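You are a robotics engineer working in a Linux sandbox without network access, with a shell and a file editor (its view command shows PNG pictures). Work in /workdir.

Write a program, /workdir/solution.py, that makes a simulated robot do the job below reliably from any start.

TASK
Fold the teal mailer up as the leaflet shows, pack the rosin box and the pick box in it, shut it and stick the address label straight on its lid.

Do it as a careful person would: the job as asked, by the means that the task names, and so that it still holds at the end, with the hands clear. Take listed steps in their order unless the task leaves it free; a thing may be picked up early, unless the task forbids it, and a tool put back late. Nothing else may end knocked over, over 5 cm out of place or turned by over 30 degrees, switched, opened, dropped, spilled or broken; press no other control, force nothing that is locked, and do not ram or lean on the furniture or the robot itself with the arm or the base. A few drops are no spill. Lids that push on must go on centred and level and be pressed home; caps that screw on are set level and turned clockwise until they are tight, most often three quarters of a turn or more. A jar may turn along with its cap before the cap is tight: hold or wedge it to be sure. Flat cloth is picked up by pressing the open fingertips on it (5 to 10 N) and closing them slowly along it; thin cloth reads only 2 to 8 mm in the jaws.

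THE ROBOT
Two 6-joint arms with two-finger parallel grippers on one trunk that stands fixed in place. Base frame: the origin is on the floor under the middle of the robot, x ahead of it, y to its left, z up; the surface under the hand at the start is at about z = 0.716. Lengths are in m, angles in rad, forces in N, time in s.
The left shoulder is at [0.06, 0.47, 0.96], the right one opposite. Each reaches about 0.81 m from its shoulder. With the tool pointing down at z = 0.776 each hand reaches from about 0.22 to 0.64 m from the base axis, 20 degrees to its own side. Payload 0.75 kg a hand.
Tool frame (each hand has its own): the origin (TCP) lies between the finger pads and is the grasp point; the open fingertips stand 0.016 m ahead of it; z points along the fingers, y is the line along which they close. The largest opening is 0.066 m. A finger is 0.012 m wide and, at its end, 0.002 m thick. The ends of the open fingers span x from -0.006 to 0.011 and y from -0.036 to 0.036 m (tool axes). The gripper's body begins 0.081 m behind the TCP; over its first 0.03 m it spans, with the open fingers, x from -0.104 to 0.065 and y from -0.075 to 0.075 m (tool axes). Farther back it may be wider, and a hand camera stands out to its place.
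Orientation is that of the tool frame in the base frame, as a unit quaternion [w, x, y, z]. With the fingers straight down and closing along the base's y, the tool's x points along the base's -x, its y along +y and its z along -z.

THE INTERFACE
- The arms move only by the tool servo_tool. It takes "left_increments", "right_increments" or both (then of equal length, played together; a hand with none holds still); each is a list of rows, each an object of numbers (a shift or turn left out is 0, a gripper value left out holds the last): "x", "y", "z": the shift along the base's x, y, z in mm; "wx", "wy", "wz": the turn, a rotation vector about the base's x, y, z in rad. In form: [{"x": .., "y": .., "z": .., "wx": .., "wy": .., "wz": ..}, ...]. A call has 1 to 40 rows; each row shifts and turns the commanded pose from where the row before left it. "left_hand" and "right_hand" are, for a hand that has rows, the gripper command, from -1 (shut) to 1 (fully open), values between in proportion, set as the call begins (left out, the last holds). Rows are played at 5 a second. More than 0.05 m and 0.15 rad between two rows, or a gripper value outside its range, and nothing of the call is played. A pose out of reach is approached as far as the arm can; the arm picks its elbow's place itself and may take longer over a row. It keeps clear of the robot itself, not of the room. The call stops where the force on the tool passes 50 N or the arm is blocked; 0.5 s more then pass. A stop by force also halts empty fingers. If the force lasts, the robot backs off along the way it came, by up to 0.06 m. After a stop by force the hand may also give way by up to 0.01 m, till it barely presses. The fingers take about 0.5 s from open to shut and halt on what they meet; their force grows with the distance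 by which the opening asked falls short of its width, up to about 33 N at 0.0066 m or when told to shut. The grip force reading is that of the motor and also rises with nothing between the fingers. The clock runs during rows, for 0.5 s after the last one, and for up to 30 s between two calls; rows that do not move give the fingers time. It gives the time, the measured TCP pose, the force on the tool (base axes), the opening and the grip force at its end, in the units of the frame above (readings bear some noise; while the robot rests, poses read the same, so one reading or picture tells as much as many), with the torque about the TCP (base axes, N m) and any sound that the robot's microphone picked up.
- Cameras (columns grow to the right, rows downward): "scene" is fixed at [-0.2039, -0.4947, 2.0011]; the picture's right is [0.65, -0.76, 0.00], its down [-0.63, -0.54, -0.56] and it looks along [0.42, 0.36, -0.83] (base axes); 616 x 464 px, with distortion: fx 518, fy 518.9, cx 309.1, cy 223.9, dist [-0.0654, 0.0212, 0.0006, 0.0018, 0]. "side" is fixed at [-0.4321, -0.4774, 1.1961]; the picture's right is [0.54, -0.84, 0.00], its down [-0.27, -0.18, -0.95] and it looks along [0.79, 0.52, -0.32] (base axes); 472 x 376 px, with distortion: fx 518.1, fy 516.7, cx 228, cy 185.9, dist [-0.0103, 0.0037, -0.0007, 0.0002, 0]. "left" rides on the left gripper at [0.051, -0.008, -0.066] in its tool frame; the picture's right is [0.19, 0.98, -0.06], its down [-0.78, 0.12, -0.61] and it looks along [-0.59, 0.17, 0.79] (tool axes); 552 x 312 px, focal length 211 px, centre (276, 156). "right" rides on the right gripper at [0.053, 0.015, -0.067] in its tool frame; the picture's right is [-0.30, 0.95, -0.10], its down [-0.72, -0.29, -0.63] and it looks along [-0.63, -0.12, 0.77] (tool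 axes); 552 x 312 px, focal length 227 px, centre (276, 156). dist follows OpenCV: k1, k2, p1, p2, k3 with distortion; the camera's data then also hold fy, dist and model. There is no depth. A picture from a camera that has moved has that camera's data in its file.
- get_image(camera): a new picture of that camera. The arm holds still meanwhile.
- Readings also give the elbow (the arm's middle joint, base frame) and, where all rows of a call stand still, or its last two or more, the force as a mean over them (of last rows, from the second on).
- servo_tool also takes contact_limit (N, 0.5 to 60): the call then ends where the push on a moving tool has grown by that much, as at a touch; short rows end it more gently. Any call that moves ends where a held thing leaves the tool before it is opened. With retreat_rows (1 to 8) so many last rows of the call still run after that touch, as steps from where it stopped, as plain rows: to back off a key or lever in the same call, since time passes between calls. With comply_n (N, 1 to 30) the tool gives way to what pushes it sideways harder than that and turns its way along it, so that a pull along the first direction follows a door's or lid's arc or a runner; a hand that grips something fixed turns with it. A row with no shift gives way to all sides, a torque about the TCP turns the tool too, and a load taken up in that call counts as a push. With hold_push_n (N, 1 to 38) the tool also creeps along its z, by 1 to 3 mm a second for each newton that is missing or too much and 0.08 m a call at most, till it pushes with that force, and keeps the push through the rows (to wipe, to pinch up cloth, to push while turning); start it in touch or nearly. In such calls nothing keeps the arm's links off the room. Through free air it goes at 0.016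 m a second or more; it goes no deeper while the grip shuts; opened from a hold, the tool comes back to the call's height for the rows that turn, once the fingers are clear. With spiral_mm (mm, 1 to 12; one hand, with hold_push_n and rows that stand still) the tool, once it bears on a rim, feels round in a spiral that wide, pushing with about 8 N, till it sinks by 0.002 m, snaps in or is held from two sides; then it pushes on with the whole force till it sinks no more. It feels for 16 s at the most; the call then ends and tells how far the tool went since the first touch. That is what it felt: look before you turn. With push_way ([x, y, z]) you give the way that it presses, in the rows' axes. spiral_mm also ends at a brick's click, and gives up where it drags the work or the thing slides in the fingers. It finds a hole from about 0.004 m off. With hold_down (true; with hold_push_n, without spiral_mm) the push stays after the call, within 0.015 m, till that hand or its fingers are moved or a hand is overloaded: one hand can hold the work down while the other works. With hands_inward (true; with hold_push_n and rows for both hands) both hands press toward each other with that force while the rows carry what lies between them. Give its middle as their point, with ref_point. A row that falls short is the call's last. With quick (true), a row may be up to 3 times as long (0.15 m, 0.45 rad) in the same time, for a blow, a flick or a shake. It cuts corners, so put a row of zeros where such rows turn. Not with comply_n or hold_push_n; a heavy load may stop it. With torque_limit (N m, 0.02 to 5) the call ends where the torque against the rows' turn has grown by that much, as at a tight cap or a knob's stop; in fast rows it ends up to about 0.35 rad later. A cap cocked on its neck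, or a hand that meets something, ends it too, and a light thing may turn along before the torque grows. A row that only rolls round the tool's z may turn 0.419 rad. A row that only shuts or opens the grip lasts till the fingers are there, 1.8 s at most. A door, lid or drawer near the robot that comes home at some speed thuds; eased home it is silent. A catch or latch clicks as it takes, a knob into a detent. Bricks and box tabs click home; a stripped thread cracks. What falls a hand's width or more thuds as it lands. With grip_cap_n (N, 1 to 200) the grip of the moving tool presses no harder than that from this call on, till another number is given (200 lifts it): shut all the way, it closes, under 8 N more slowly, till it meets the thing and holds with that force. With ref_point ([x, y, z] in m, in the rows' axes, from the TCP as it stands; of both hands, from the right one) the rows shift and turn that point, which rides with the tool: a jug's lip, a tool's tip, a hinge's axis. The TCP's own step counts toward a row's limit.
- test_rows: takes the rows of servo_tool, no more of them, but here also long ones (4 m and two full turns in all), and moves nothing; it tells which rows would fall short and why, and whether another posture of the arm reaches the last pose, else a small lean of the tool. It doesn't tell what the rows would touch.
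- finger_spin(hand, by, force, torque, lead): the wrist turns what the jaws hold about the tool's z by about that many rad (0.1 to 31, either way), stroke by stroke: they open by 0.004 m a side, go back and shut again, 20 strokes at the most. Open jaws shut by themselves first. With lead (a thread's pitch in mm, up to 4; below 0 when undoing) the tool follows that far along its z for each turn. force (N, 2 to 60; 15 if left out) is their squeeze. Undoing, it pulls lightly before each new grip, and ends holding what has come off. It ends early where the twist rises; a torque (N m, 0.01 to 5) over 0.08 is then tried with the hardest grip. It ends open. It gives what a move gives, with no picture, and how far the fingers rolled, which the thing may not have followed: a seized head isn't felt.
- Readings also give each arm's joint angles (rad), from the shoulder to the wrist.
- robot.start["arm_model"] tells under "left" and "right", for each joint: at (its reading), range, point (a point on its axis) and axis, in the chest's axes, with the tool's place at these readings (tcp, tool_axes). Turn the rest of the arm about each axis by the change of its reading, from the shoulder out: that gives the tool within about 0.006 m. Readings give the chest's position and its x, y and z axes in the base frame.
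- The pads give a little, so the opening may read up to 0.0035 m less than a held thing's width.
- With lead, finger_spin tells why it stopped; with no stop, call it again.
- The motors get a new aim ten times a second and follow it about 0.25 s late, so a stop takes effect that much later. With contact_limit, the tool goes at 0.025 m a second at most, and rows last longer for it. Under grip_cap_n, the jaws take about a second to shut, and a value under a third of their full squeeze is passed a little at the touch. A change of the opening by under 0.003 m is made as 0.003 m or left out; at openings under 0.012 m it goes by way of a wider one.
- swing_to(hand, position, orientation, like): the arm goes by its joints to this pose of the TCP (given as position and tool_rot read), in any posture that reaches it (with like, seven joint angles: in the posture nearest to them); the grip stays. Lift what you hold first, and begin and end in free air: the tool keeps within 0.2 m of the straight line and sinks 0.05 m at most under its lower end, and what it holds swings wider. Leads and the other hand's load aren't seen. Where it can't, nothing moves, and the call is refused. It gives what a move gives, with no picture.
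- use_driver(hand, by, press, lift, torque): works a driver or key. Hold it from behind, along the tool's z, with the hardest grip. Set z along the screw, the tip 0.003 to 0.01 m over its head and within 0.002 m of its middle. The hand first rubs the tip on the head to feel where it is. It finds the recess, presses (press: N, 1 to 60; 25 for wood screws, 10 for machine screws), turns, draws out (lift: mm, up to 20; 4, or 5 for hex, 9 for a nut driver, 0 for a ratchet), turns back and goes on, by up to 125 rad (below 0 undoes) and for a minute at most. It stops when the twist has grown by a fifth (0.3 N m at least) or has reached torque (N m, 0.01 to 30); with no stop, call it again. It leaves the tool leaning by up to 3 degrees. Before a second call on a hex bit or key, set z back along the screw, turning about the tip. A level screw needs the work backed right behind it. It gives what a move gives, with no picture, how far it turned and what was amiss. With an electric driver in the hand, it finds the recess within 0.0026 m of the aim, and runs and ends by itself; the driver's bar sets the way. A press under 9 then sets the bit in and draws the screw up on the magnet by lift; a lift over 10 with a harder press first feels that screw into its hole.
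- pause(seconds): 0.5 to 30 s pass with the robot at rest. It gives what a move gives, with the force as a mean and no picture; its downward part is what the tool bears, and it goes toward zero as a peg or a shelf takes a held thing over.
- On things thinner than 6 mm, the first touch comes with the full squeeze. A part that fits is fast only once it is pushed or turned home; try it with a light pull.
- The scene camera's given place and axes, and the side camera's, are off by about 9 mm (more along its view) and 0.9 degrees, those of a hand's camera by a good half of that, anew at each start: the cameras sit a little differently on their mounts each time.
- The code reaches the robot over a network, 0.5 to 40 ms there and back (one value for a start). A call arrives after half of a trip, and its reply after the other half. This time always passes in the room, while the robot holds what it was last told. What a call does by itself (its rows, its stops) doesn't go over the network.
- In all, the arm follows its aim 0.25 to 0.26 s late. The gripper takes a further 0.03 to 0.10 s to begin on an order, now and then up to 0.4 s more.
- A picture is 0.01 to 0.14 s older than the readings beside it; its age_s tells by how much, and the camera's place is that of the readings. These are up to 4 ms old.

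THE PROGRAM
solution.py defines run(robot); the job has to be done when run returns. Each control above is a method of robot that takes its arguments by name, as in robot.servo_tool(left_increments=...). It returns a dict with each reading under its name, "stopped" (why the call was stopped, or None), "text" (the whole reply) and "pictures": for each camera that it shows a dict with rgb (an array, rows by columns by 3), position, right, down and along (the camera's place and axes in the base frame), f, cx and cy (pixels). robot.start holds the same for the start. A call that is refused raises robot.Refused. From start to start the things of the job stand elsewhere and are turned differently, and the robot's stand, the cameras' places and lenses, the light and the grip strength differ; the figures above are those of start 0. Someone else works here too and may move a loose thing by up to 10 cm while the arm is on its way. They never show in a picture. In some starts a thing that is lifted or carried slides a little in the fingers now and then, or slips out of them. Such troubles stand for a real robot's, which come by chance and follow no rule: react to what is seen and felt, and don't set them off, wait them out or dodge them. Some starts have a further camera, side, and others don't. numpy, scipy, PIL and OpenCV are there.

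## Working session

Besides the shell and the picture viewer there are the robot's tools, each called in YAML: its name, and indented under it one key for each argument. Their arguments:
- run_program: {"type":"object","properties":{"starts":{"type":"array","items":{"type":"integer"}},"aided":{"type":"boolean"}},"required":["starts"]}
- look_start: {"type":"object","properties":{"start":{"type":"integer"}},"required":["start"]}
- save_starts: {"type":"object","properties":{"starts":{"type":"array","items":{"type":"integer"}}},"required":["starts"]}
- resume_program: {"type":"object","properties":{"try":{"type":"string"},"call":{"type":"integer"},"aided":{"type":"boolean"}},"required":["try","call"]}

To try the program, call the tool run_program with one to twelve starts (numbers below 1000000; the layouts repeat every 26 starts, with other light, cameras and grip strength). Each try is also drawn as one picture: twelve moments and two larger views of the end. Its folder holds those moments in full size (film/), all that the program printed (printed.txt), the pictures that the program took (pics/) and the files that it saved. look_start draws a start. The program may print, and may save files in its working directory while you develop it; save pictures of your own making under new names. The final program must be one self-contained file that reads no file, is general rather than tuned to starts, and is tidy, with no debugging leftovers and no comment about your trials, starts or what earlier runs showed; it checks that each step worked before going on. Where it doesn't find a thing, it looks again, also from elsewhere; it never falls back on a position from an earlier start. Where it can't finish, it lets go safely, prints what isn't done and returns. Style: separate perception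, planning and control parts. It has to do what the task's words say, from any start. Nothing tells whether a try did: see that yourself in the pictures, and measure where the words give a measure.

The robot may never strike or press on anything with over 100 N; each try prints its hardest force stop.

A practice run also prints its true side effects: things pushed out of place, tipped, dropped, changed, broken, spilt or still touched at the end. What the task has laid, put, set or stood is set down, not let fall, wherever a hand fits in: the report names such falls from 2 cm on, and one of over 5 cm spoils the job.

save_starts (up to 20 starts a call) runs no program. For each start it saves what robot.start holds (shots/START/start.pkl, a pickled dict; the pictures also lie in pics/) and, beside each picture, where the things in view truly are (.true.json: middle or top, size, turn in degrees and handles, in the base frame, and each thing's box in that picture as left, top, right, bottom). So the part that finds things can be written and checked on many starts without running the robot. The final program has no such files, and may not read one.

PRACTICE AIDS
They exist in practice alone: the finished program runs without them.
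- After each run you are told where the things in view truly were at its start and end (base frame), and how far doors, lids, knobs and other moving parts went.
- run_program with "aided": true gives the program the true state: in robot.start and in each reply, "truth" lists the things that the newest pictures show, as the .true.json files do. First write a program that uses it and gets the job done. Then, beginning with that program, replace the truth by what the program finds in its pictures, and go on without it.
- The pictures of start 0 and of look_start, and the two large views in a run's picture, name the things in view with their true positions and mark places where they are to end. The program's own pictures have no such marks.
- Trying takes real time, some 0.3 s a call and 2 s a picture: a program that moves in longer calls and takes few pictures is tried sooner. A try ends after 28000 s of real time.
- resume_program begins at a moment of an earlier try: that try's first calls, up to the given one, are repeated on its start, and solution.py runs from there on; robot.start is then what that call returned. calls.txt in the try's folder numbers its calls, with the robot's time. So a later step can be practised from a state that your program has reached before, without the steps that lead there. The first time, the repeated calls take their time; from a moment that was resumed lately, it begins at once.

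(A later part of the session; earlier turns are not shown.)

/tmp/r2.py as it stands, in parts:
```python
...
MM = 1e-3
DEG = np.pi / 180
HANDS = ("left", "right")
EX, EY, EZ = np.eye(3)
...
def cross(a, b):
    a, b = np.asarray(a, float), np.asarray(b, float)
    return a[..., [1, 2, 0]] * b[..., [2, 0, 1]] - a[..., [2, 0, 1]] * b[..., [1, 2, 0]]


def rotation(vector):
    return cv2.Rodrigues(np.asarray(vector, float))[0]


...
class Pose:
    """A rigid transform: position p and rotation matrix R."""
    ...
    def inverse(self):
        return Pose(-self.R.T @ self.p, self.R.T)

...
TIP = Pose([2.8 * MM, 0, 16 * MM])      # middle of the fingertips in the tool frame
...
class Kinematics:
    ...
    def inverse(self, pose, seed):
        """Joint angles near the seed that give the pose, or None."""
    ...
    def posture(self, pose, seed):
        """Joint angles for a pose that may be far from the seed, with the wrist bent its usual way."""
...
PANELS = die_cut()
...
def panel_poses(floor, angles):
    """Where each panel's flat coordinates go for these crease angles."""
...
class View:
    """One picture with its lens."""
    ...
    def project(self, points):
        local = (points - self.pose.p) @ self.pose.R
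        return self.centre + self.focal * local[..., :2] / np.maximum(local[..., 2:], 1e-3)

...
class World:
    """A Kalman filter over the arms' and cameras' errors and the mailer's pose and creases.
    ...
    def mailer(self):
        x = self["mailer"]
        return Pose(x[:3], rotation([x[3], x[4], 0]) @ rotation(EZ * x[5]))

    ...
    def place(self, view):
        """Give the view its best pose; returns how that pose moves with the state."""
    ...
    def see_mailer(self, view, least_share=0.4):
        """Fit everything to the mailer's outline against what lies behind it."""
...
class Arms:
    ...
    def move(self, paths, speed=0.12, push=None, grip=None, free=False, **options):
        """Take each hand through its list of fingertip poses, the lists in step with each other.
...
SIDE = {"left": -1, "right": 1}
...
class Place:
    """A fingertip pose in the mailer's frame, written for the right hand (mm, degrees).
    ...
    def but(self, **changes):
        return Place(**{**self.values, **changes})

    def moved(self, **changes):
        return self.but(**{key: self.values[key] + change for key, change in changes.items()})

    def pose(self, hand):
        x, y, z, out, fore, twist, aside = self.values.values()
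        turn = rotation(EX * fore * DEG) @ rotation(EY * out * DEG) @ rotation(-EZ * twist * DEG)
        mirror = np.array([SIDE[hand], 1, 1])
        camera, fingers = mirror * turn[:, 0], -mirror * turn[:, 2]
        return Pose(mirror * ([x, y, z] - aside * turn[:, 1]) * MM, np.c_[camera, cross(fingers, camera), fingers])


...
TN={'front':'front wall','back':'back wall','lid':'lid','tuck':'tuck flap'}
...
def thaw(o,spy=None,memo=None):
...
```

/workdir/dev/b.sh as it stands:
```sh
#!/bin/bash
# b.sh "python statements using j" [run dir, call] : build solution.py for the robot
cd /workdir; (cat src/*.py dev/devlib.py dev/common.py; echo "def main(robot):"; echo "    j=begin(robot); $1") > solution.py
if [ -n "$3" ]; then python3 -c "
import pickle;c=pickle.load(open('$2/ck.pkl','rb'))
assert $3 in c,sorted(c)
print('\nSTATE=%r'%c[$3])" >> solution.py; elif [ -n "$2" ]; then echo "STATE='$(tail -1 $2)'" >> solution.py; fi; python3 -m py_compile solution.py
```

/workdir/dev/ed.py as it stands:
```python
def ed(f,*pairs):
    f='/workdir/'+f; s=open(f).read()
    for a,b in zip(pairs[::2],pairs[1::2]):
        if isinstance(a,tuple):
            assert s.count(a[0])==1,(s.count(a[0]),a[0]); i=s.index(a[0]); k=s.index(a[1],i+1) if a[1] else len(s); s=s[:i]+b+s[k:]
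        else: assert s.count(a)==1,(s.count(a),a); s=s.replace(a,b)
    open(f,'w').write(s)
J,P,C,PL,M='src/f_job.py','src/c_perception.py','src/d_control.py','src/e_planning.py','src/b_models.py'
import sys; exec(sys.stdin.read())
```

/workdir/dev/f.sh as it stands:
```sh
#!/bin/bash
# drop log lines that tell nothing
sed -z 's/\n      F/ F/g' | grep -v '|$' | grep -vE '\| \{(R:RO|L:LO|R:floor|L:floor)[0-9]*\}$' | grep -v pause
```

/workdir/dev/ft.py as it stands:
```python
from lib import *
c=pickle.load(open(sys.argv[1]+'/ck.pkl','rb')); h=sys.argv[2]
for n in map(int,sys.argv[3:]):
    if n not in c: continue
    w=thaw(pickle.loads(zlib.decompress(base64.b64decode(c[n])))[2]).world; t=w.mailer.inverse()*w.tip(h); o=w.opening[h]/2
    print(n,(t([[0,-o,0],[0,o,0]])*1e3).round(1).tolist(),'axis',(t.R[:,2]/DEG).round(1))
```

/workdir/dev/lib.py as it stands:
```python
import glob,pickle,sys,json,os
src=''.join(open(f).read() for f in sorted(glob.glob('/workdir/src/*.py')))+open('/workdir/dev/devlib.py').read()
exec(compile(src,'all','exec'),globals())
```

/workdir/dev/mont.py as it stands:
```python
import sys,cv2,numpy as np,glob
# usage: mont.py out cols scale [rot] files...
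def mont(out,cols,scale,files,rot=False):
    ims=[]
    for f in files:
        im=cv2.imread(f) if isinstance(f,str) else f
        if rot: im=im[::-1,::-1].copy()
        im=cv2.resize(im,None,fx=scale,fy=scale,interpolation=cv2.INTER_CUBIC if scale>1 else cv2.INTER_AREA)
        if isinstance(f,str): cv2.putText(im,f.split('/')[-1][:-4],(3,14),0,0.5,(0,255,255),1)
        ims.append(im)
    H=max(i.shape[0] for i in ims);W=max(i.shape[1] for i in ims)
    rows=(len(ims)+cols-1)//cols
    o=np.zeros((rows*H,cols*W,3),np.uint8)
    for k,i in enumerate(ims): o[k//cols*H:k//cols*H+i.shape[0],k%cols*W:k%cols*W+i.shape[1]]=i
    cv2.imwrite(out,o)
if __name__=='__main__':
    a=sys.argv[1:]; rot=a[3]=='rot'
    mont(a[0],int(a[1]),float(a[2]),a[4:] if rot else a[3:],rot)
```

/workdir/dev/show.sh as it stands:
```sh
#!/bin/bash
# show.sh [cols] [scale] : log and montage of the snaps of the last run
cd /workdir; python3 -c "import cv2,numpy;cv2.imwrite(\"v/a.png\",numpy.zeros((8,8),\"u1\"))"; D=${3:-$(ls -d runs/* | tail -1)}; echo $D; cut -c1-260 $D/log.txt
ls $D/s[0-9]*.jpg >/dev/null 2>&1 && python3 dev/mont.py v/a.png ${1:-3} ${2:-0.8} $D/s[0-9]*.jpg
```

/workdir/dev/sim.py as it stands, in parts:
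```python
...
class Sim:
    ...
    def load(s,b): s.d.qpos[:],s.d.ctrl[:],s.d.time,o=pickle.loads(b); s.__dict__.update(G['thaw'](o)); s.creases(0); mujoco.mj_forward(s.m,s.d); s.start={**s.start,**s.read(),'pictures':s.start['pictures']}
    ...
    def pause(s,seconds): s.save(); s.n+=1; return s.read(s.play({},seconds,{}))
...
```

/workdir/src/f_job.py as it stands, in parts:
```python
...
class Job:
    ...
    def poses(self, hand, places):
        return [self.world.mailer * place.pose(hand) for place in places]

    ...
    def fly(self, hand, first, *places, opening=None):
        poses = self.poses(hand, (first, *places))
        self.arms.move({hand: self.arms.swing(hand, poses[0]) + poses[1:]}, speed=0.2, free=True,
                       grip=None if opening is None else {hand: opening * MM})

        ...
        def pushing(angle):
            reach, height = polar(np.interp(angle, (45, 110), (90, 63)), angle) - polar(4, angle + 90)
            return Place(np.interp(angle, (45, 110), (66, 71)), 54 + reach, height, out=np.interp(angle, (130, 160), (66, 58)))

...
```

```bash
cd /workdir && cat > dev/hinge.py <<'E'
from lib import *
import glob
rows={}
for f in sorted(glob.glob('runs/*/pics.pkl')):
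    for p in pickle.load(open(f,'rb')):
        T=p['truth']; m=T.get('teal mailer')
        if not m or m['tilt']: continue
        F=Pose(m['centre'],rotation(EZ*m['yaw']*DEG)); ang={n:T['teal mailer '+t]['now']*DEG for n,t in TN.items() if 'teal mailer '+t in T}; P=panel_poses(Pose(),ang)
        for n in ('front','back','left outer','left top','left inner','left front ear','left back ear','lid'):
            if n not in ang: continue
            o=PANELS[n].outline; c=(o.min(0)+o.max(0))/2; t=T['teal mailer '+TN[n]]
            key=(n,round(ang[n]/DEG/6)*6,round(ang.get(PANELS[n].parent,0)/DEG/6)*6); rows.setdefault(key,[]).append((F.inverse()(t['centre'])-P[n](c))/MM)
for k in sorted(rows): print(k,len(rows[k]),np.median(rows[k],0).round(1))
print(T['teal mailer left inner wall']); print(T['teal mailer left wall top']); print(T['teal mailer'])
E
python3 dev/hinge.py | awk 'NR<200' | grep -v "'lid'" | cut -c1-420 | grep -v "ear" 
```

```text
('back', 0, 0) 88 [-0.3  0.   0. ]
('back', 6, 0) 15 [ 0.1 -0.2  0.1]
('back', 18, 0) 7 [0.2 0.2 0.1]
('back', 24, 0) 3 [0.3 0.1 0.1]
('back', 30, 0) 4 [-0.4  0.1  0.3]
('back', 36, 0) 3 [1.  0.6 0.4]
('back', 72, 0) 2 [-0.6  0.3 -0.1]
('back', 78, 0) 17 [-0.1  2.1  0.1]
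('back', 84, 0) 17 [-1.   0.5  0.7]
('back', 90, 0) 12 [-0.5  0.6  0.5]
('front', 0, 0) 124 [ 0.3 -0.4  0. ]
('front', 6, 0) 4 [-0.5 -0.   0.5]
('front', 12, 0) 4 [ 0.4  0.2 -0. ]
('front', 78, 0) 2 [-0.9  0.8  0.3]
('front', 84, 0) 17 [-0.2  0.4  0. ]
('front', 90, 0) 17 [ 0.8 -0.3 -0.1]
('left inner', 0, 0) 156 [-1.5 -0.8  0. ]
('left inner', 6, 0) 5 [-1.5  1.   0.1]
('left inner', 30, 36) 2 [ 0.3 -1.2  1.1]
('left inner', 42, 54) 5 [ 1.4 -0.6  1. ]
('left outer', 0, 0) 161 [-0.4 -0.4  0. ]
('left outer', 48, 0) 5 [ 0.2  0.1 -0.2]
('left outer', 54, 0) 2 [-0.1 -1.2  0.1]
('left top', 0, 0) 161 [-0.3 -0.6  0. ]
('left top', 36, 54) 2 [-0.2 -1.   0.7]
('left top', 54, 48) 5 [0.4 0.1 0.2]
{'name': 'teal mailer left inner wall', 'centre': [0.383, 0.144, 0.8], 'handles': [[0.382, 0.125, 0.813]], 'moves': 'turns', 'axis': [1.0, -0.06, 0.0], 'pivot': [0.385, 0.169, 0.782], 'now': 39.4, 'shut_open': [90.0, 0.0]}
{'name': 'teal mailer left wall top', 'centre': [0.385, 0.17, 0.779], 'moves': 'turns', 'axis': [1.0, -0.06, 0.0], 'pivot': [0.385, 0.171, 0.776], 'now': 55.4, 'shut_open': [90.0, 0.0]}
{'name': 'teal mailer', 'centre': [0.378, 0.038, 0.727], 'size': [0.186, 0.108, 0.003], 'yaw': -93.0, 'tilt': 0, 'foot_top_z': [0.726, 0.729]}
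```

```bash
cd /workdir && cat > /tmp/h.py <<'E'
import json,glob,numpy as np
R={}
for g in glob.glob('/workdir/shots/*/pics/*scene.true.json'):
    for t in json.load(open(g))['things']:
        if 'pivot' in t:
            a=np.array(t['axis']);f=lambda p:np.linalg.norm(np.cross(np.subtract(p,t['pivot']),a))*1e3
            R.setdefault(t['name'],[]).append((f(t['centre']),f(t['handles'][0]) if 'handles' in t else 0))
for k,v in sorted(R.items()):
    if 'right' not in k: print(k,len(v),np.mean(v,0).round(1))
E
python3 /tmp/h.py; ls runs/036_start13/pics | tr '\n' ' '; ls runs/036_start13/film; grep -E '^(14[5-9]|15[0-6]) ' runs/036_start13/calls.txt
```

```text
teal mailer back wall 28 [31.6  0. ]
teal mailer front wall 13 [31.2  0. ]
teal mailer left back ear 19 [23.8 42. ]
teal mailer left front ear 17 [23.8 42.1]
teal mailer left inner wall 21 [30.9 54.2]
teal mailer left lid wing 16 [23. 46.]
teal mailer left outer wall 22 [31.8  0. ]
teal mailer left wall top 20 [3.6 0. ]
teal mailer lid 17 [52.5  0. ]
teal mailer tuck flap 8 [27.8 48.3]
158_scene.json 158_scene.png 159_right.json 159_right.png 160_left.json 160_left.png 172_scene.json 172_scene.png 173_right.json 173_right.png 174_left.json 174_left.png 194_scene.json 194_scene.png 195_right.json 195_right.png 196_left.json 196_left.png 197_scene.json 197_scene.png 198_side.json 198_side.png 00_68s.png
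01_83s.png
02_101s.png
03_113s.png
04_152s.png
05_171s.png
06_220s.png
07_247s.png
08_276s.png
09_297s.png
10_337s.png
11_337s.png
145 313.0 s servo_tool
146 315.5 s servo_tool
147 317.7 s servo_tool
148 319.6 s servo_tool
149 320.7 s servo_tool
150 321.8 s servo_tool
151 323.0 s servo_tool
152 324.2 s servo_tool
153 325.3 s servo_tool
154 328.1 s servo_tool
155 330.8 s servo_tool
156 332.9 s servo_tool
```

```bash
cd /workdir && cat dev/lib.py && cat > dev/ortho.py <<'E'
from lib import *
# ortho.py run n x0 x1 y0 y1 z : top view of a picture in the mailer's frame
x0,x1,y0,y1,z=map(float,sys.argv[3:8]); out=[]
for p in pickle.load(open(sys.argv[1]+'/pics.pkl','rb')):
    if str(p['n']) not in sys.argv[2].split(','): continue
    w=thaw(pickle.loads(p['world'])); v=View(p['camera'],p['data']); w.see_mailer(v); s=5
    X,Y=np.meshgrid(np.arange(x0,x1,1/s),np.arange(y1,y0,-1/s)); U=v.project(w.mailer(np.stack([X,Y,X*0+z],-1)*MM)).astype('f4')
    im=cv2.remap(np.asarray(p['data']['rgb'])[:,:,::-1].copy(),U[...,0],U[...,1],cv2.INTER_CUBIC)
    for x in range(int(x0)//10*10,int(x1),10): cv2.line(im,(int((x-x0)*s),0),(int((x-x0)*s),14),(255,255,255)); cv2.putText(im,str(x),(int((x-x0)*s)-16,26),0,.35,(255,255,255)); im[::12,int((x-x0)*s)]=255
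    out.append(im)
cv2.imwrite('v/a.png',np.hstack(out))
E
python3 dev/ortho.py runs/036_start13 127 -240 -60 -60 60 1.5
```

```text
import glob,pickle,sys,json,os
src=''.join(open(f).read() for f in sorted(glob.glob('/workdir/src/*.py')))+open('/workdir/dev/devlib.py').read()
exec(compile(src,'all','exec'),globals())
```

View /workdir/v/a.png

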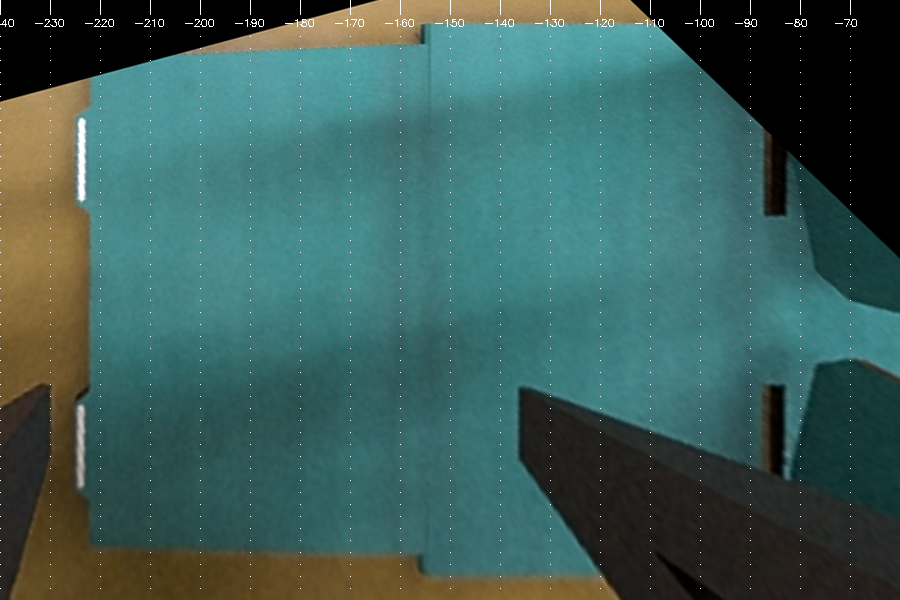

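```bash
cd /workdir && python3 dev/ft.py runs/036_start13 left 148 149 150 151 152 153 154; python3 dev/ft.py runs/036_start13 right 148 149 150 151 152 153;  dev/b.sh "j.survey('right');snap('scene','side','left','right')" runs/036_start13 151
```

```text
148 [[-62.7, 9.9, 66.2], [-62.9, 23.8, 66.2]] axis [ 53.8   0.8 -19.6]
149 [[-63.0, 10.3, 65.7], [-63.2, 24.2, 65.8]] axis [ 53.7   0.9 -20.1]
150 [[-63.1, 10.4, 65.7], [-63.4, 24.3, 65.8]] axis [ 53.7   0.9 -20.1]
151 [[-64.8, 12.9, 65.3], [-65.2, 26.8, 65.4]] axis [ 53.6   1.3 -20.1]
152 [[-67.3, 15.7, 65.4], [-67.8, 29.6, 65.6]] axis [ 53.6   1.8 -20.2]
153 [[-69.4, 18.9, 65.3], [-69.9, 32.3, 65.4]] axis [ 53.5   2.3 -20.2]
154 [[-68.9, 18.7, 65.3], [-69.4, 32.2, 65.5]] axis [ 53.5   2.4 -20.3]
148 [[-72.8, -9.5, 16.2], [-72.8, -9.5, 16.2]] axis [-28.2   9.  -49. ]
149 [[-73.4, -9.7, 16.1], [-73.4, -9.7, 16.1]] axis [-28.3   8.9 -49. ]
150 [[-72.5, -5.7, 12.1], [-72.5, -5.7, 12.1]] axis [-27.8   9.  -49.3]
151 [[-74.0, -3.3, 10.6], [-74.0, -3.3, 10.6]] axis [-27.7   8.8 -49.4]
152 [[-76.0, 0.0, 9.7], [-76.0, 0.0, 9.7]] axis [-27.2   9.1 -49.6]
153 [[-78.9, 3.3, 9.3], [-78.9, 3.3, 9.3]] axis [-27.4   9.3 -49.5]
```

resume_program:
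  try: "036_start13"
  call: 151
  aided: true

```text
start 13: the program ran to its end; ended at 323 s after 7 calls; force stops 0; side effects: kit mailer left inner is still touched; kit mailer left roll is still touched; picture: runs/037_start13/film.png
truly, at the start (base frame, m): teal mailer middle [0.331, 0.014, 0.727], turned -101.0 degrees; rosin box middle [0.228, 0.272, 0.736], turned -67.0 degrees; teal mailer inside top [0.335, 0.013, 0.729], turned -101.0 degrees; pick box middle [0.398, 0.339, 0.735], turned 32.0 degrees; address label middle [0.462, -0.254, 0.801], turned -101.0 degrees; teal mailer right outer wall middle [0.308, -0.109, 0.727], turned to -0.0 degrees (shut 90.0, open 0.0); teal mailer right wall top middle [0.301, -0.143, 0.727], turned to 0.0 degrees (shut 90.0, open 0.0); teal mailer right back ear middle [0.393, -0.113, 0.727], turned to 0.0 degrees (shut 90.0, open 0.0); teal mailer right inner wall middle [0.295, -0.177, 0.727], turned to 0.0 degrees (shut 90.0, open 0.0); teal mailer right front ear middle [0.227, -0.082, 0.727], turned to -0.0 degrees (shut 90.0, open 0.0); teal mailer back wall middle [0.415, -0.002, 0.727], turned to -0.0 degrees (shut 90.0, open 0.0); teal mailer right lid wing middle [0.478, -0.12, 0.727], turned to 0.0 degrees (shut 90.0, open 0.0); teal mailer front wall middle [0.247, 0.03, 0.727], turned to 0.0 degrees (shut 90.0, open 0.0); teal mailer lid middle [0.497, -0.017, 0.727], turned to -0.0 degrees (shut 90.0, open 0.0); label feeder middle [0.502, -0.262, 0.763], turned -101.0 degrees; teal mailer left inner wall middle [0.366, 0.205, 0.727], turned to 0.0 degrees (shut 90.0, open 0.0)
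truly, at the end (base frame, m): teal mailer middle [0.378, 0.039, 0.727], turned -93.0 degrees; rosin box middle [0.228, 0.272, 0.736], turned -67.0 degrees; teal mailer inside top [0.382, 0.039, 0.729], turned -93.0 degrees; pick box middle [0.398, 0.339, 0.735], turned 32.0 degrees; address label middle [0.462, -0.254, 0.801], turned -101.0 degrees; teal mailer left inner wall middle [0.382, 0.118, 0.76], turned to 72.5 degrees (shut 90.0, open 0.0); teal mailer left wall top middle [0.382, 0.13, 0.79], turned to 91.2 degrees (shut 90.0, open 0.0); teal mailer left outer wall middle [0.382, 0.133, 0.759], turned to 89.0 degrees (shut 90.0, open 0.0); teal mailer left front ear middle [0.349, 0.131, 0.76], turned to 89.3 degrees (shut 90.0, open 0.0); teal mailer left lid wing middle [0.448, 0.141, 0.842], turned to 0.9 degrees (shut 90.0, open 0.0); teal mailer front wall middle [0.321, 0.042, 0.758], turned to 84.0 degrees (shut 90.0, open 0.0); teal mailer back wall middle [0.435, 0.037, 0.759], turned to 84.0 degrees (shut 90.0, open 0.0); teal mailer lid middle [0.444, 0.036, 0.842], turned to 0.3 degrees (shut 90.0, open 0.0); teal mailer tuck flap middle [0.452, 0.036, 0.922], turned to -0.0 degrees (shut 90.0, open 0.0); teal mailer right front ear middle [0.31, -0.071, 0.756], turned to -13.1 degrees (shut 90.0, open 0.0); teal mailer right back ear middle [0.436, -0.076, 0.756], turned to -16.1 degrees (shut 90.0, open 0.0)
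truly, parts that move: teal mailer right outer wall turns from 90 (shut) to 0 (open) degrees: -0 at the start, -0.1 to -0 on the way, -0.1 at the end; teal mailer right wall top turns from 90 (shut) to 0 (open) degrees: 0 at the start, 0 to 1.2 on the way, 1.2 at the end; teal mailer right back ear turns from 90 (shut) to 0 (open) degrees: 0 at the start, -16.1 to 0 on the way, -16.1 at the end; teal mailer right inner wall turns from 90 (shut) to 0 (open) degrees: 0 at the start, 0 to 0 on the way, -0 at the end; teal mailer right front ear turns from 90 (shut) to 0 (open) degrees: -0 at the start, -13.1 to -0 on the way, -13.1 at the end; teal mailer back wall turns from 90 (shut) to 0 (open) degrees: -0 at the start, -0 to 84 on the way, 84 at the end; teal mailer right lid wing turns from 90 (shut) to 0 (open) degrees: 0 at the start, 0 to 0 on the way, -0 at the end; teal mailer front wall turns from 90 (shut) to 0 (open) degrees: 0 at the start, 0 to 84 on the way, 84 at the end
```

```bash
cd /workdir && dev/show.sh 2 1.2 | dev/f.sh
```

```text
runs/037_start13
   true front=84 back=84 LFE=89 LBE=89 LO=89 LT=91 LI=72 LW=1 RFE=-13 RBE=-16 RT=1 M378,39,727/-93
154 see right 0 0.0 est [380.  39. 727.] -93.0 dtip [0. 0. 0.] front=84 back=84 LFE=89 LBE=89 LO=89 LT=91 LI=72 RFE=-13 RBE=-16 RT=1
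158 snap scene side left right | front=84 back=84 LFE=89 LBE=89? LO=89 LT=91 LI=72 LW=1 RFE=-13 RBE=-16 RT=1? M378,39,727/-93
```

View /workdir/v/a.png

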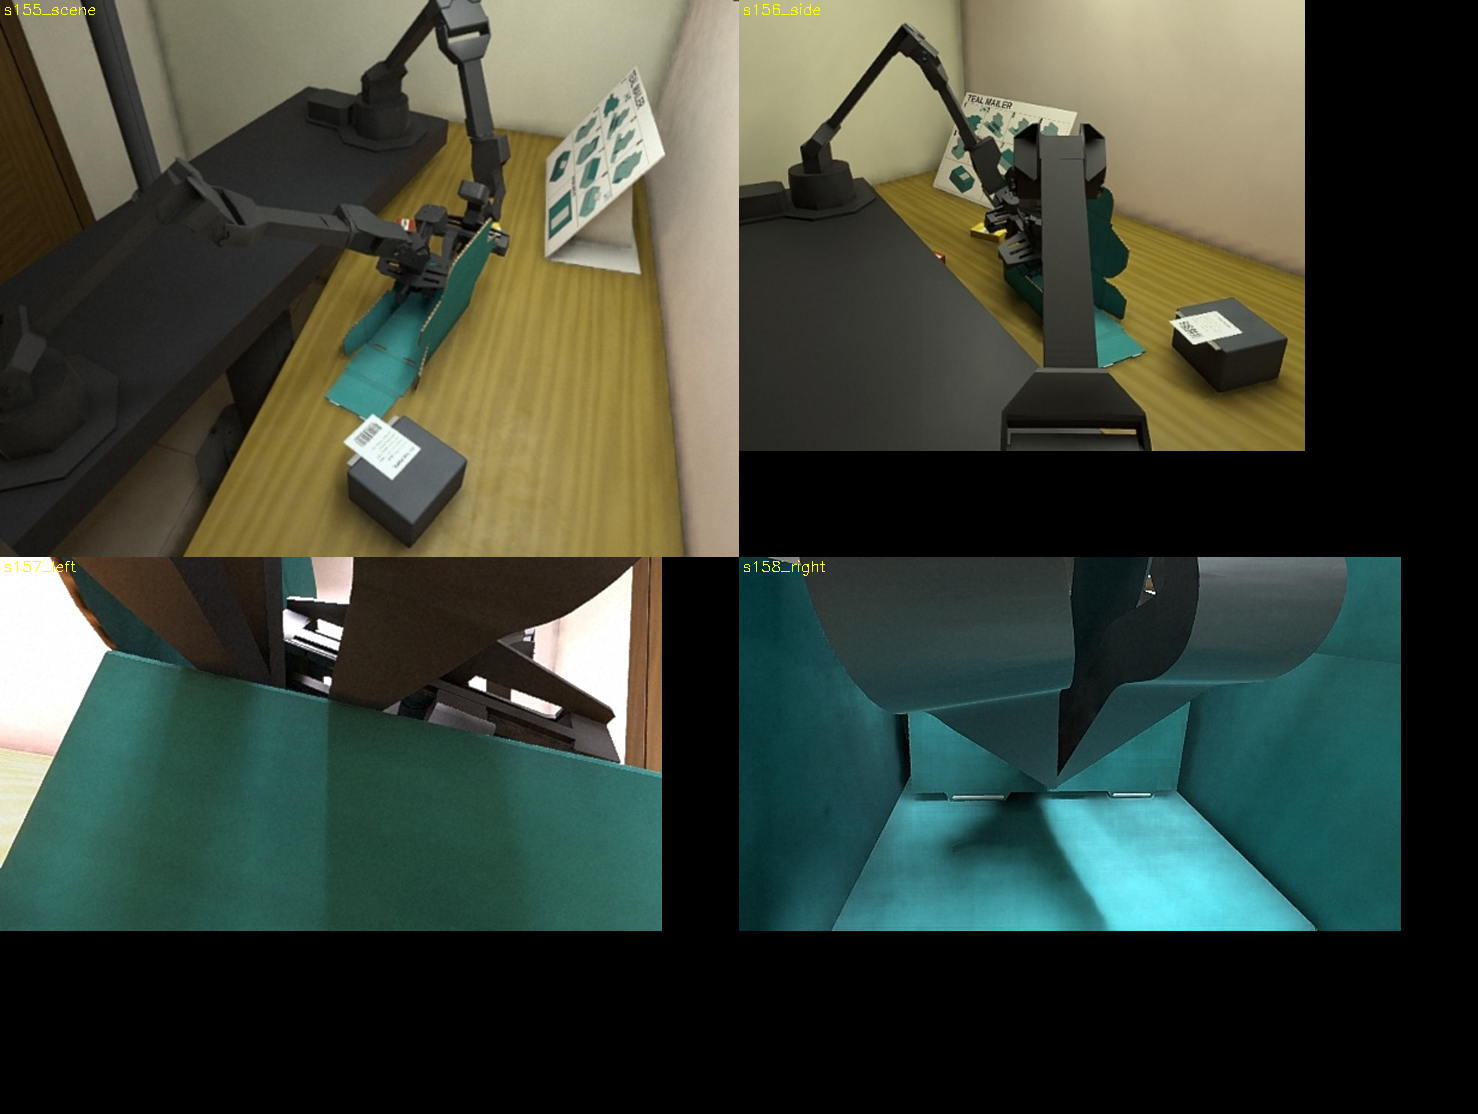

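```bash
cd /workdir && python3 -c "
import cv2
im=cv2.imread('runs/037_start13/s158_right.jpg')[160:230,125:385]; cv2.imwrite('v/a.png',cv2.resize(im,None,fx=4,fy=4,interpolation=cv2.INTER_CUBIC))"
```

```text
(no output)
```

View /workdir/v/a.png

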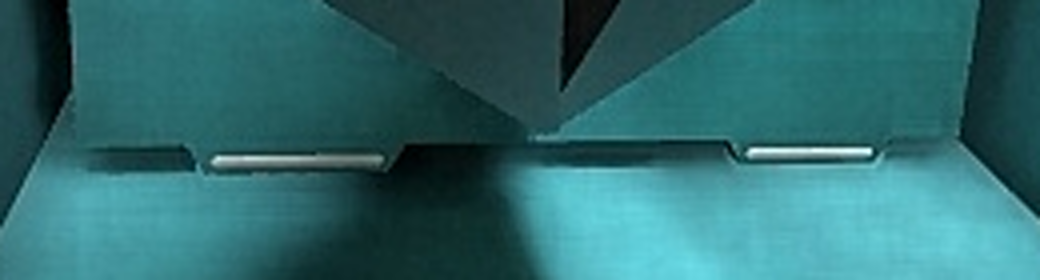

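```bash
cd /workdir && python3 dev/ed.py <<'E'
ed(PL,("    line: +33 is","    def but("),'''    line: +33 is the far finger's tip when fully open. There the hand presses down, inward and
    toward the front with so many newtons.
    """

    def __init__(self, x, y, z, out=0.0, fore=0.0, twist=0.0, aside=0.0, press=0.0, inward=0.0, forward=0.0):
        self.values = dict(x=x, y=y, z=z, out=out, fore=fore, twist=twist, aside=aside,
                           press=press, inward=inward, forward=forward)

''',"x, y, z, out, fore, twist, aside = self.values.values()","x, y, z, out, fore, twist, aside, *_ = self.values.values()",
"\n\ndef polar",'''
    def wrench(self, hand):
        """Force, and torque about the middle of the fingertips."""
        force = -np.array([SIDE[hand] * self.values["inward"], self.values["forward"], self.values["press"]])
        return np.array([force, cross(self.but(aside=0).pose(hand).p - self.pose(hand).p, force)])


def polar''')
ed(J,("    def go(","    def fly("),'''    def together(self, places, openings=None, **options):
        """Take each hand through its places."""
        turn = self.world.mailer.R
        self.arms.move({hand: self.poses(hand, path) for hand, path in places.items()},
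                       push={hand: [(place.wrench(hand) @ turn.T).ravel() for place in path] for hand, path in places.items()},
                       grip={hand: width * MM for hand, width in (openings or {}).items() if width is not None}, **options)

    def go(self, hand, *places, opening=None, **options):
        self.together({hand: places}, {hand: opening}, **options)

''',
"self.go(hand, place, place, press=[0, force], speed=0.04)","self.go(hand, place, place.but(press=force), speed=0.04)",
"self.go(hand, pivot, pivot, press=[0, 16], speed=0.03)","self.go(hand, pivot, pivot.but(press=16), speed=0.03)",
"def leaning(angle, opening=66):\n            return pivot.but(**{lean: way * angle},","def leaning(angle, opening=66, press=0):\n            return pivot.but(**{lean: way * angle}, press=press,",
"leaning(-4.2), press=16)","leaning(-4.2, press=16))","-3.6, -1.5)), press=16)","-3.6, -1.5), press=16))",
"leaning(angle, opening) for angle in (0, 4, 10, 16, 22)], press=20)","leaning(angle, opening, 20) for angle in (0, 4, 10, 16, 22)])",
"leaning(22), leaning(22), leaning(22).moved(z=5)","leaning(22, press=8), leaning(22), leaning(22).moved(z=5)","press=[8, 0, 0, 0], ","",
"[hook.but(z=-1.5), hook.but(y=106, z=-1.5)]","[hook.but(z=-1.5, press=6), hook.but(y=106, z=-1.5, press=4)]",", press=[6, 4] + [0] * 7)",")",
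"pushing(163), press=[0] * 15 + [4])","pushing(163).but(press=4))",
"[hook.but(y=-121, z=-1.5, out=5), hook.but(y=-109, z=-1.5, out=5)]","[hook.but(y=-121, z=-1.5, out=5, press=6), hook.but(y=-109, z=-1.5, out=5, press=4)]",
"press=[6, 4] + [0] * 5, ","","path[-1], press=[0] * 10 + [4],","path[-1].but(press=4),",
"top.but(z=85),\n                top, press=[0, 0, 0, 0, 2, 10],","top.but(z=85, press=2),\n                top.but(press=10),","top.but(z=67), press=22)","top.but(z=67, press=22))")
E
cat > /tmp/x.txt <<'E'
top=Place(65,20,68,out=72);tuck=Place(-76,-6,13,out=30,fore=10)
    for p,f,x in((10,5,-76),(10,10,-78),(15,15,-80),(20,20,-82),(20,20,-86),(20,20,-90)): j.together({'left':[top.but(press=p,inward=f*.7)],'right':[tuck.but(inward=f,x=x)]})
E
dev/b.sh "$(cat /tmp/x.txt)" runs/036_start13 151
```

```text
(no output)
```

resume_program:
  try: "036_start13"
  call: 151
  aided: true

```text
start 13: the program ran to its end; ended at 330 s after 6 calls; force stops 1, the hardest at 50 N; side effects: kit mailer left inner is still touched; kit mailer left roll is still touched; picture: runs/038_start13/film.png
truly, at the start (base frame, m): teal mailer middle [0.331, 0.014, 0.727], turned -101.0 degrees; rosin box middle [0.228, 0.272, 0.736], turned -67.0 degrees; teal mailer inside top [0.335, 0.013, 0.729], turned -101.0 degrees; pick box middle [0.398, 0.339, 0.735], turned 32.0 degrees; address label middle [0.462, -0.254, 0.801], turned -101.0 degrees; teal mailer right outer wall middle [0.308, -0.109, 0.727], turned to -0.0 degrees (shut 90.0, open 0.0); teal mailer right wall top middle [0.301, -0.143, 0.727], turned to 0.0 degrees (shut 90.0, open 0.0); teal mailer right back ear middle [0.393, -0.113, 0.727], turned to 0.0 degrees (shut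 90.0, open 0.0); teal mailer right inner wall middle [0.295, -0.177, 0.727], turned to 0.0 degrees (shut 90.0, open 0.0); teal mailer right front ear middle [0.227, -0.082, 0.727], turned to -0.0 degrees (shut 90.0, open 0.0); teal mailer back wall middle [0.415, -0.002, 0.727], turned to -0.0 degrees (shut 90.0, open 0.0); teal mailer right lid wing middle [0.478, -0.12, 0.727], turned to 0.0 degrees (shut 90.0, open 0.0); teal mailer front wall middle [0.247, 0.03, 0.727], turned to 0.0 degrees (shut 90.0, open 0.0); teal mailer lid middle [0.497, -0.017, 0.727], turned to -0.0 degrees (shut 90.0, open 0.0); label feeder middle [0.502, -0.262, 0.763], turned -101.0 degrees; teal mailer left inner wall middle [0.366, 0.205, 0.727], turned to 0.0 degrees (shut 90.0, open 0.0)
truly, at the end (base frame, m): teal mailer middle [0.369, 0.067, 0.727], turned -107.0 degrees; rosin box middle [0.228, 0.272, 0.736], turned -67.0 degrees; teal mailer inside top [0.373, 0.066, 0.729], turned -107.0 degrees; pick box middle [0.398, 0.339, 0.735], turned 32.0 degrees; address label middle [0.462, -0.254, 0.801], turned -101.0 degrees; teal mailer left front ear middle [0.363, 0.163, 0.759], turned to 89.3 degrees (shut 90.0, open 0.0); teal mailer left inner wall middle [0.391, 0.141, 0.761], turned to 69.1 degrees (shut 90.0, open 0.0); teal mailer left wall top middle [0.395, 0.154, 0.79], turned to 91.4 degrees (shut 90.0, open 0.0); teal mailer left outer wall middle [0.396, 0.157, 0.759], turned to 89.0 degrees (shut 90.0, open 0.0); teal mailer left back ear middle [0.427, 0.144, 0.759], turned to 89.3 degrees (shut 90.0, open 0.0); teal mailer front wall middle [0.315, 0.083, 0.758], turned to 84.4 degrees (shut 90.0, open 0.0); teal mailer left lid wing middle [0.462,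 0.149, 0.842], turned to 0.9 degrees (shut 90.0, open 0.0); teal mailer back wall middle [0.424, 0.051, 0.759], turned to 84.4 degrees (shut 90.0, open 0.0); teal mailer lid middle [0.432, 0.048, 0.842], turned to 0.2 degrees (shut 90.0, open 0.0); teal mailer tuck flap middle [0.439, 0.046, 0.922], turned to -0.0 degrees (shut 90.0, open 0.0); teal mailer right lid wing middle [0.401, -0.053, 0.842], turned to -0.0 degrees (shut 90.0, open 0.0)
truly, parts that move: teal mailer right outer wall turns from 90 (shut) to 0 (open) degrees: -0 at the start, -0 to -0 on the way, -0 at the end; teal mailer right wall top turns from 90 (shut) to 0 (open) degrees: 0 at the start, 0 to 0 on the way, 0 at the end; teal mailer right back ear turns from 90 (shut) to 0 (open) degrees: 0 at the start, -16.1 to 0 on the way, -16.1 at the end; teal mailer right inner wall turns from 90 (shut) to 0 (open) degrees: 0 at the start, 0 to 0 on the way, 0 at the end; teal mailer right front ear turns from 90 (shut) to 0 (open) degrees: -0 at the start, -13.1 to -0 on the way, -13.1 at the end; teal mailer back wall turns from 90 (shut) to 0 (open) degrees: -0 at the start, -0 to 84.5 on the way, 84.4 at the end; teal mailer right lid wing turns from 90 (shut) to 0 (open) degrees: 0 at the start, 0 to 0 on the way, -0 at the end; teal mailer front wall turns from 90 (shut) to 0 (open) degrees: 0 at the start, 0 to 84.4 on the way, 84.4 at the end
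```

```bash
cd /workdir && dev/show.sh 2 1.2
```

```text
runs/038_start13
152 L -65,22,66 e0,2,-2 F-7,-4,17 w13.9 R -82,-5,20 e-6,1,7 w0.0 | front=84 back=84 LFE=89 LBE=89? LO=89 LT=92 LI=72 LW=1 RFE=-13 RBE=-16? RT=1? M376,44,727/-96
153 L -61,18,64 e4,-2,-4 R -96,-17,26 e-18,-11,13 | LI=71 M365,55,727/-104
154 L -61,18,64 e4,-2,-4 F-6,4,23 R -101,-18,28 e-21,-12,15 F20,-8,7 | M363,58,727/-105
155 L -62,20,64 e3,0,-4 F-17,4,32 R -104,-18,31 e-22,-12,18 F35,-12,10 | M364,59,727/-106
156 L -65,24,63 e0,4,-5 F-18,7,30 R -111,-19,36 e-25,-13,23 F40,-14,13 | M367,63,727/-106
157 L -68,28,63 e-3,8,-5 w13.9 R -113,-19,35 e-23,-13,22 | LT=91 LI=69 M369,67,727/-107 stopped in row 3 (right hand): the force on the tool passed its limit at 50 N (the readings are from after the stop); the commande
EXC Trouble('a move was cut short') together>_move>move
   self.arms.move({hand: self.poses(hand, path) for hand, path in places.items()},
```

```bash
cd /workdir; grep -n "def roll_side" -A26 runs/027_start13/solution.py | tail -18; grep -n "^def main" -A3 runs/027_start13/solution.py | cut -c1-400
```

```text
977-        self.go(hand, hook.but(x=85, z=110, fore=16), hook.but(x=140, z=125, fore=16), hook.but(x=250, y=-20, z=130))
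978-        roll = Place(180, -8, 92, out=24, fore=20, twist=90, aside=-27)
979-        self.fly(hand, roll.but(x=220, y=-20, z=140), roll, opening=54)
980-        self.go(hand, roll.but(x=140), roll.but(x=110, z=100), roll.but(x=80, z=103), roll.but(x=58, z=92),
981-                roll.but(x=48, z=70), roll.but(x=47, z=55, out=16))
982-        for opening, z, out in ((42, 36, 8), (31, 26, 4), (20, 19, 0)):
983-            self.go(hand, roll.but(x=97.5 - opening, z=z, out=out, aside=-opening / 2), opening=opening)
984-        squeeze = roll.but(x=89.7, z=15, out=0, aside=0)
985-        self.go(hand, squeeze, opening=0)
986-        self.go(hand, squeeze, opening=30)
987-        self.go(hand, squeeze.but(z=80), squeeze.but(x=160, y=-30, z=130))
988-        self.fly(hand, PARKED)
989-        self.unhold(OTHER[hand], held)
990-# ---------------------------------------------------------------- development only
991-import pickle, base64, zlib, traceback, time
992-np.set_printoptions(linewidth=200, suppress=True)
993-TN={'front':'front wall','back':'back wall','lid':'lid','tuck':'tuck flap'}
994-for _s in HANDS: TN.update({f'{_s} front ear':f'{_s} front ear',f'{_s} back ear':f'{_s} back ear',f'{_s} outer':f'{_s} outer wall',f'{_s} top':f'{_s} wall top',f'{_s} inner':f'{_s} inner wall',f'{_s} wing':f'{_s} lid wing'})
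1117:def main(robot):
1118-    j=begin(robot); j.roll_side('left',Place(128,-10,1.5,out=44)); snap('scene','side')
1119-
1120-STATE='eAHsuwk0lV37OGwmUZIkZKoUSaIoOfsWcYREyZR5CpmnDJllnmdFZIiQEJKcfYSEypQkVEjGSJpk6js496nned6eX+9/fWv9v2+t31mtruO+97X3vuZh7+NLldi4l2z1o3TZK2FPxHpnMyNrHhsjS2szx4SVB1S2RjZmCX99HkFjYmbr7GiWoJewB4v0HOAfd+taxiI5HoPYYhZPLDIqm+hHs/OVWQSVk6UHcdSj1peswXspsMj93LdnvrW+xCIW8c41Vt7zZhGU7kYXE7C1mrWr+4igcra0dk5QIougN7ezczZwtrM38FhbafSoqQ5nER1hgZUZWIPNXCLWOdo5WdryGNu5rezWgvLXBxbUq/t7up89A7o2Y5EOC8cSnoY0Anrk
```

```bash
cd /workdir && python3 dev/ed.py <<'E'
ed(J,("        tuck = Place(-46",None),'''        self.go(hand, top.but(z=68, press=20))
        self.arms.robot.pause(seconds=8)
        self.go(hand, top, top.moved(z=20), top.moved(x=80, z=50), top.moved(x=150, y=-30, z=70))

    def lock_side(self, hand):
        def pushing(angle):
            reach, height = polar(60, angle) + polar(2.5, angle - 90)
            return Place(93.2 + reach, -12, height, out=24, fore=22, twist=90, aside=27)

        self.fly(hand, pushing(30).moved(x=80, z=100), pushing(30).moved(x=45, z=20), opening=54)
        self.go(hand, *map(pushing, (40, 52, 64, 76, 88)), pushing(88).but(x=98, z=40, out=16))
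        for opening, z, out in ((42, 30, 8), (31, 24, 4), (20, 19, 0)):
            self.go(hand, pushing(90).but(x=97, z=z, out=out, aside=opening / 2), opening=opening)
        squeeze = pushing(90).but(x=89.7, z=17, out=0, aside=0)
        self.go(hand, squeeze, opening=0)
''')
E
dev/b.sh "j.hold('right');j.lock_side('left');j.arms.robot.pause(seconds=2);snap('left','right')" runs/036_start13 162
```

```text
(no output)
```

resume_program:
  try: "036_start13"
  call: 162
  aided: true

```text
start 13: the program ran to its end; ended at 356 s after 11 calls; force stops 0; side effects: kit mailer right side is still touched; kit mailer left side is still touched; kit mailer left inner is still touched; picture: runs/039_start13/film.png
truly, at the start (base frame, m): teal mailer middle [0.331, 0.014, 0.727], turned -101.0 degrees; rosin box middle [0.228, 0.272, 0.736], turned -67.0 degrees; teal mailer inside top [0.335, 0.013, 0.729], turned -101.0 degrees; pick box middle [0.398, 0.339, 0.735], turned 32.0 degrees; address label middle [0.462, -0.254, 0.801], turned -101.0 degrees; teal mailer right outer wall middle [0.308, -0.109, 0.727], turned to -0.0 degrees (shut 90.0, open 0.0); teal mailer right wall top middle [0.301, -0.143, 0.727], turned to 0.0 degrees (shut 90.0, open 0.0); teal mailer right back ear middle [0.393, -0.113, 0.727], turned to 0.0 degrees (shut 90.0, open 0.0); teal mailer right inner wall middle [0.295, -0.177, 0.727], turned to 0.0 degrees (shut 90.0, open 0.0); teal mailer right front ear middle [0.227, -0.082, 0.727], turned to -0.0 degrees (shut 90.0, open 0.0); teal mailer back wall middle [0.415, -0.002, 0.727], turned to -0.0 degrees (shut 90.0, open 0.0); teal mailer right lid wing middle [0.478, -0.12, 0.727], turned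 to 0.0 degrees (shut 90.0, open 0.0); teal mailer front wall middle [0.247, 0.03, 0.727], turned to 0.0 degrees (shut 90.0, open 0.0); teal mailer lid middle [0.497, -0.017, 0.727], turned to -0.0 degrees (shut 90.0, open 0.0); label feeder middle [0.502, -0.262, 0.763], turned -101.0 degrees; teal mailer left inner wall middle [0.366, 0.205, 0.727], turned to 0.0 degrees (shut 90.0, open 0.0)
truly, at the end (base frame, m): teal mailer middle [0.38, 0.038, 0.727], turned -94.0 degrees; rosin box middle [0.228, 0.272, 0.736], turned -67.0 degrees; teal mailer inside top [0.384, 0.038, 0.729], turned -94.0 degrees; pick box middle [0.398, 0.339, 0.735], turned 32.0 degrees; address label middle [0.462, -0.254, 0.801], turned -101.0 degrees; teal mailer left front ear middle [0.353, 0.129, 0.759], turned to 92.4 degrees (shut 90.0, open 0.0); teal mailer right wall top middle [0.369, -0.122, 0.727], turned to 1.1 degrees (shut 90.0, open 0.0); teal mailer left inner wall middle [0.385, 0.116, 0.761], turned to 78.6 degrees (shut 90.0, open 0.0); teal mailer left outer wall middle [0.386, 0.131, 0.759], turned to 90.1 degrees (shut 90.0, open 0.0); teal mailer left wall top middle [0.386, 0.127, 0.79], turned to 85.8 degrees (shut 90.0, open 0.0); teal mailer right outer wall middle [0.371, -0.087, 0.727], turned to -0.1 degrees (shut 90.0, open 0.0); teal mailer right inner wall middle [0.367, -0.156, 0.728], turned to -0.0 degrees (shut 90.0, open 0.0); teal mailer left back ear middle [0.418, 0.124, 0.759], turned to 92.4 degrees (shut 90.0, open 0.0); teal mailer right front ear middle [0.311, -0.071, 0.757], turned to -13.1 degrees (shut 90.0, open 0.0); teal mailer right back ear middle [0.435, -0.079, 0.757], turned to -16.1 degrees (shut 90.0, open 0.0); teal mailer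 front wall middle [0.324, 0.042, 0.758], turned to 85.6 degrees (shut 90.0, open 0.0)
truly, parts that move: teal mailer right outer wall turns from 90 (shut) to 0 (open) degrees: -0 at the start, -0.1 to -0 on the way, -0.1 at the end; teal mailer right wall top turns from 90 (shut) to 0 (open) degrees: 0 at the start, 0 to 1.1 on the way, 1.1 at the end; teal mailer right back ear turns from 90 (shut) to 0 (open) degrees: 0 at the start, -16.1 to 0 on the way, -16.1 at the end; teal mailer right inner wall turns from 90 (shut) to 0 (open) degrees: 0 at the start, 0 to 0 on the way, -0 at the end; teal mailer right front ear turns from 90 (shut) to 0 (open) degrees: -0 at the start, -13.1 to -0 on the way, -13.1 at the end; teal mailer back wall turns from 90 (shut) to 0 (open) degrees: -0 at the start, -0 to 85.2 on the way, 85.2 at the end; teal mailer right lid wing turns from 90 (shut) to 0 (open) degrees: 0 at the start, 0 to 0 on the way, -0 at the end; teal mailer front wall turns from 90 (shut) to 0 (open) degrees: 0 at the start, 0 to 85.7 on the way, 85.6 at the end
```

```bash
cd /workdir && dev/show.sh 2 1
```

```text
runs/039_start13
163 R 146,0,14 w59.7 | front=85 back=85 LFE=89? LBE=89? LO=50? LT=55 LI=39 LW=1 RFE=-13 RBE=-16 RT=1 M378,38,727/-93
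164 R 146,0,5 F3,-3,36 | M379,38,727/-93
   tight left j5 0.18 slack 0.81
165 L -166,-15,59 w53.8 |
   tight left j5 0.12 slack 0.74
166 L -72,-15,48 | front=86 LFE=95 LBE=94 LO=85 LT=67 LI=46 M379,38,727/-94
   tight left j5 0.23 slack 0.68
167 L -76,-13,34 w41.9 | LFE=90 LBE=90 LO=87 LT=80 LI=57
168 L -80,-12,27 e1,0,2 w31.0 | LFE=89 LBE=89 LO=89 LT=90 LI=62
169 L -83,-12,26 e4,0,7 w21.8 | LFE=92 LBE=92 LO=90 LT=92 LI=69 M380,38,727/-94
170 L -84,-11,26 e6,1,9 F-2,-5,18 w19.5 | LT=87 LI=77
171 pause []
173 snap left right | front=86 back=85? LFE=92 LBE=92 LO=90 LT=86 LI=79 LW=1? RFE=-13 RBE=-16 RT=1 M380,38,727/-94
```

```bash
cd /workdir && cat > dev/ik.py <<'E'
from lib import *
st=pickle.load(open('shots/13/start.pkl','rb')); w=World(st); P=Place
for at in eval(sys.argv[2]) if len(sys.argv)>2 else [(.38,.04,-90)]:
  M=Pose([at[0],at[1],.722],rotation(EZ*at[2]*DEG)); print('station',at)
  for p in eval(sys.argv[1]):
    o=' '.join(f'{k}={v:g}' for k,v in p.values.items() if v)
    for h in HANDS:
        q=w.arms[h].posture(M*p.pose(h)*TIP.inverse(),w.joints[h]); o+=f'  {h[0].upper()} '+('none' if q is None else ' '.join(f'{v:.2f}' for v in q[1:]))
    print(o)
E
python3 dev/ik.py "[P(x,-12,z,out=o,fore=f,twist=t) for t,f in((-90,10),(90,22)) for x,z,o in((110,60,15),(75,65,15),(80,25,0),(85,20,-22))]"
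```

```text
station (0.38, 0.04, -90)
x=110 y=-12 z=60 out=15 fore=10 twist=-90  L 0.42 1.99 0.16 0.43 -2.52  R 0.56 1.72 0.05 0.55 -2.30
x=75 y=-12 z=65 out=15 fore=10 twist=-90  L 0.46 1.88 0.10 0.49 -2.41  R 0.62 1.58 0.02 0.62 -2.23
x=80 y=-12 z=25 fore=10 twist=-90  L 0.63 1.71 -0.21 0.71 -2.07  R 0.80 1.36 -0.19 0.90 -2.02
x=85 y=-12 z=20 out=-22 fore=10 twist=-90  L 0.84 1.37 -0.37 1.21 -1.92  R 1.09 0.85 -0.33 1.48 -1.95
x=110 y=-12 z=60 out=15 fore=22 twist=90  L 0.39 2.10 -0.46 0.23 1.23  R 0.53 1.83 -0.43 0.38 1.29
x=75 y=-12 z=65 out=15 fore=22 twist=90  L 0.44 1.98 -0.44 0.30 1.25  R 0.59 1.69 -0.39 0.47 1.29
x=80 y=-12 z=25 fore=22 twist=90  L 0.61 1.81 -0.60 0.59 1.47  R 0.77 1.47 -0.49 0.78 1.41
x=85 y=-12 z=20 out=-22 fore=22 twist=90  L 0.81 1.47 -0.57 1.12 1.46  R 1.04 0.99 -0.50 1.36 1.38
```

```bash
cd /workdir && python3 dev/ed.py <<'E'
ed(J,("    def lock_side",None),'''    def lock_side(self, hand):
        def pushing(angle):
            reach, height = polar(63, angle) + polar(2.5, angle - 90)
            return Place(93.2 + reach, -3, height, out=17, fore=8, twist=-90, aside=-25)

        def squeezing(lean, opening, depth):
            place = pushing(90).but(out=lean, aside=-opening / 2)
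            x, z = np.array([96, 64.5]) - polar(depth, 90 - lean) - polar(0.089 * depth * (lean < 0), -lean)
            return place.but(x=max(x, 97) if lean > 0 else x, z=z)

        self.fly(hand, pushing(30).moved(x=80, z=100), pushing(30).moved(x=35, z=30), opening=50)
        self.go(hand, *map(pushing, (52, 64, 76, 88)), squeezing(8, 50, 12), squeezing(-10, 50, 20))
        for lean, opening, depth in ((-22, 44, 30), (-24, 38, 34), (-24, 33, 34), (-22, 27, 35), (-20, 20, 36), (-18, 14, 37)):
            self.go(hand, squeezing(lean, max(opening, 21), depth), opening=opening)
''')
E
dev/b.sh "j.hold('right');j.lock_side('left');j.arms.robot.pause(seconds=2);snap('left','right')" runs/036_start13 162
```

```text
(no output)
```

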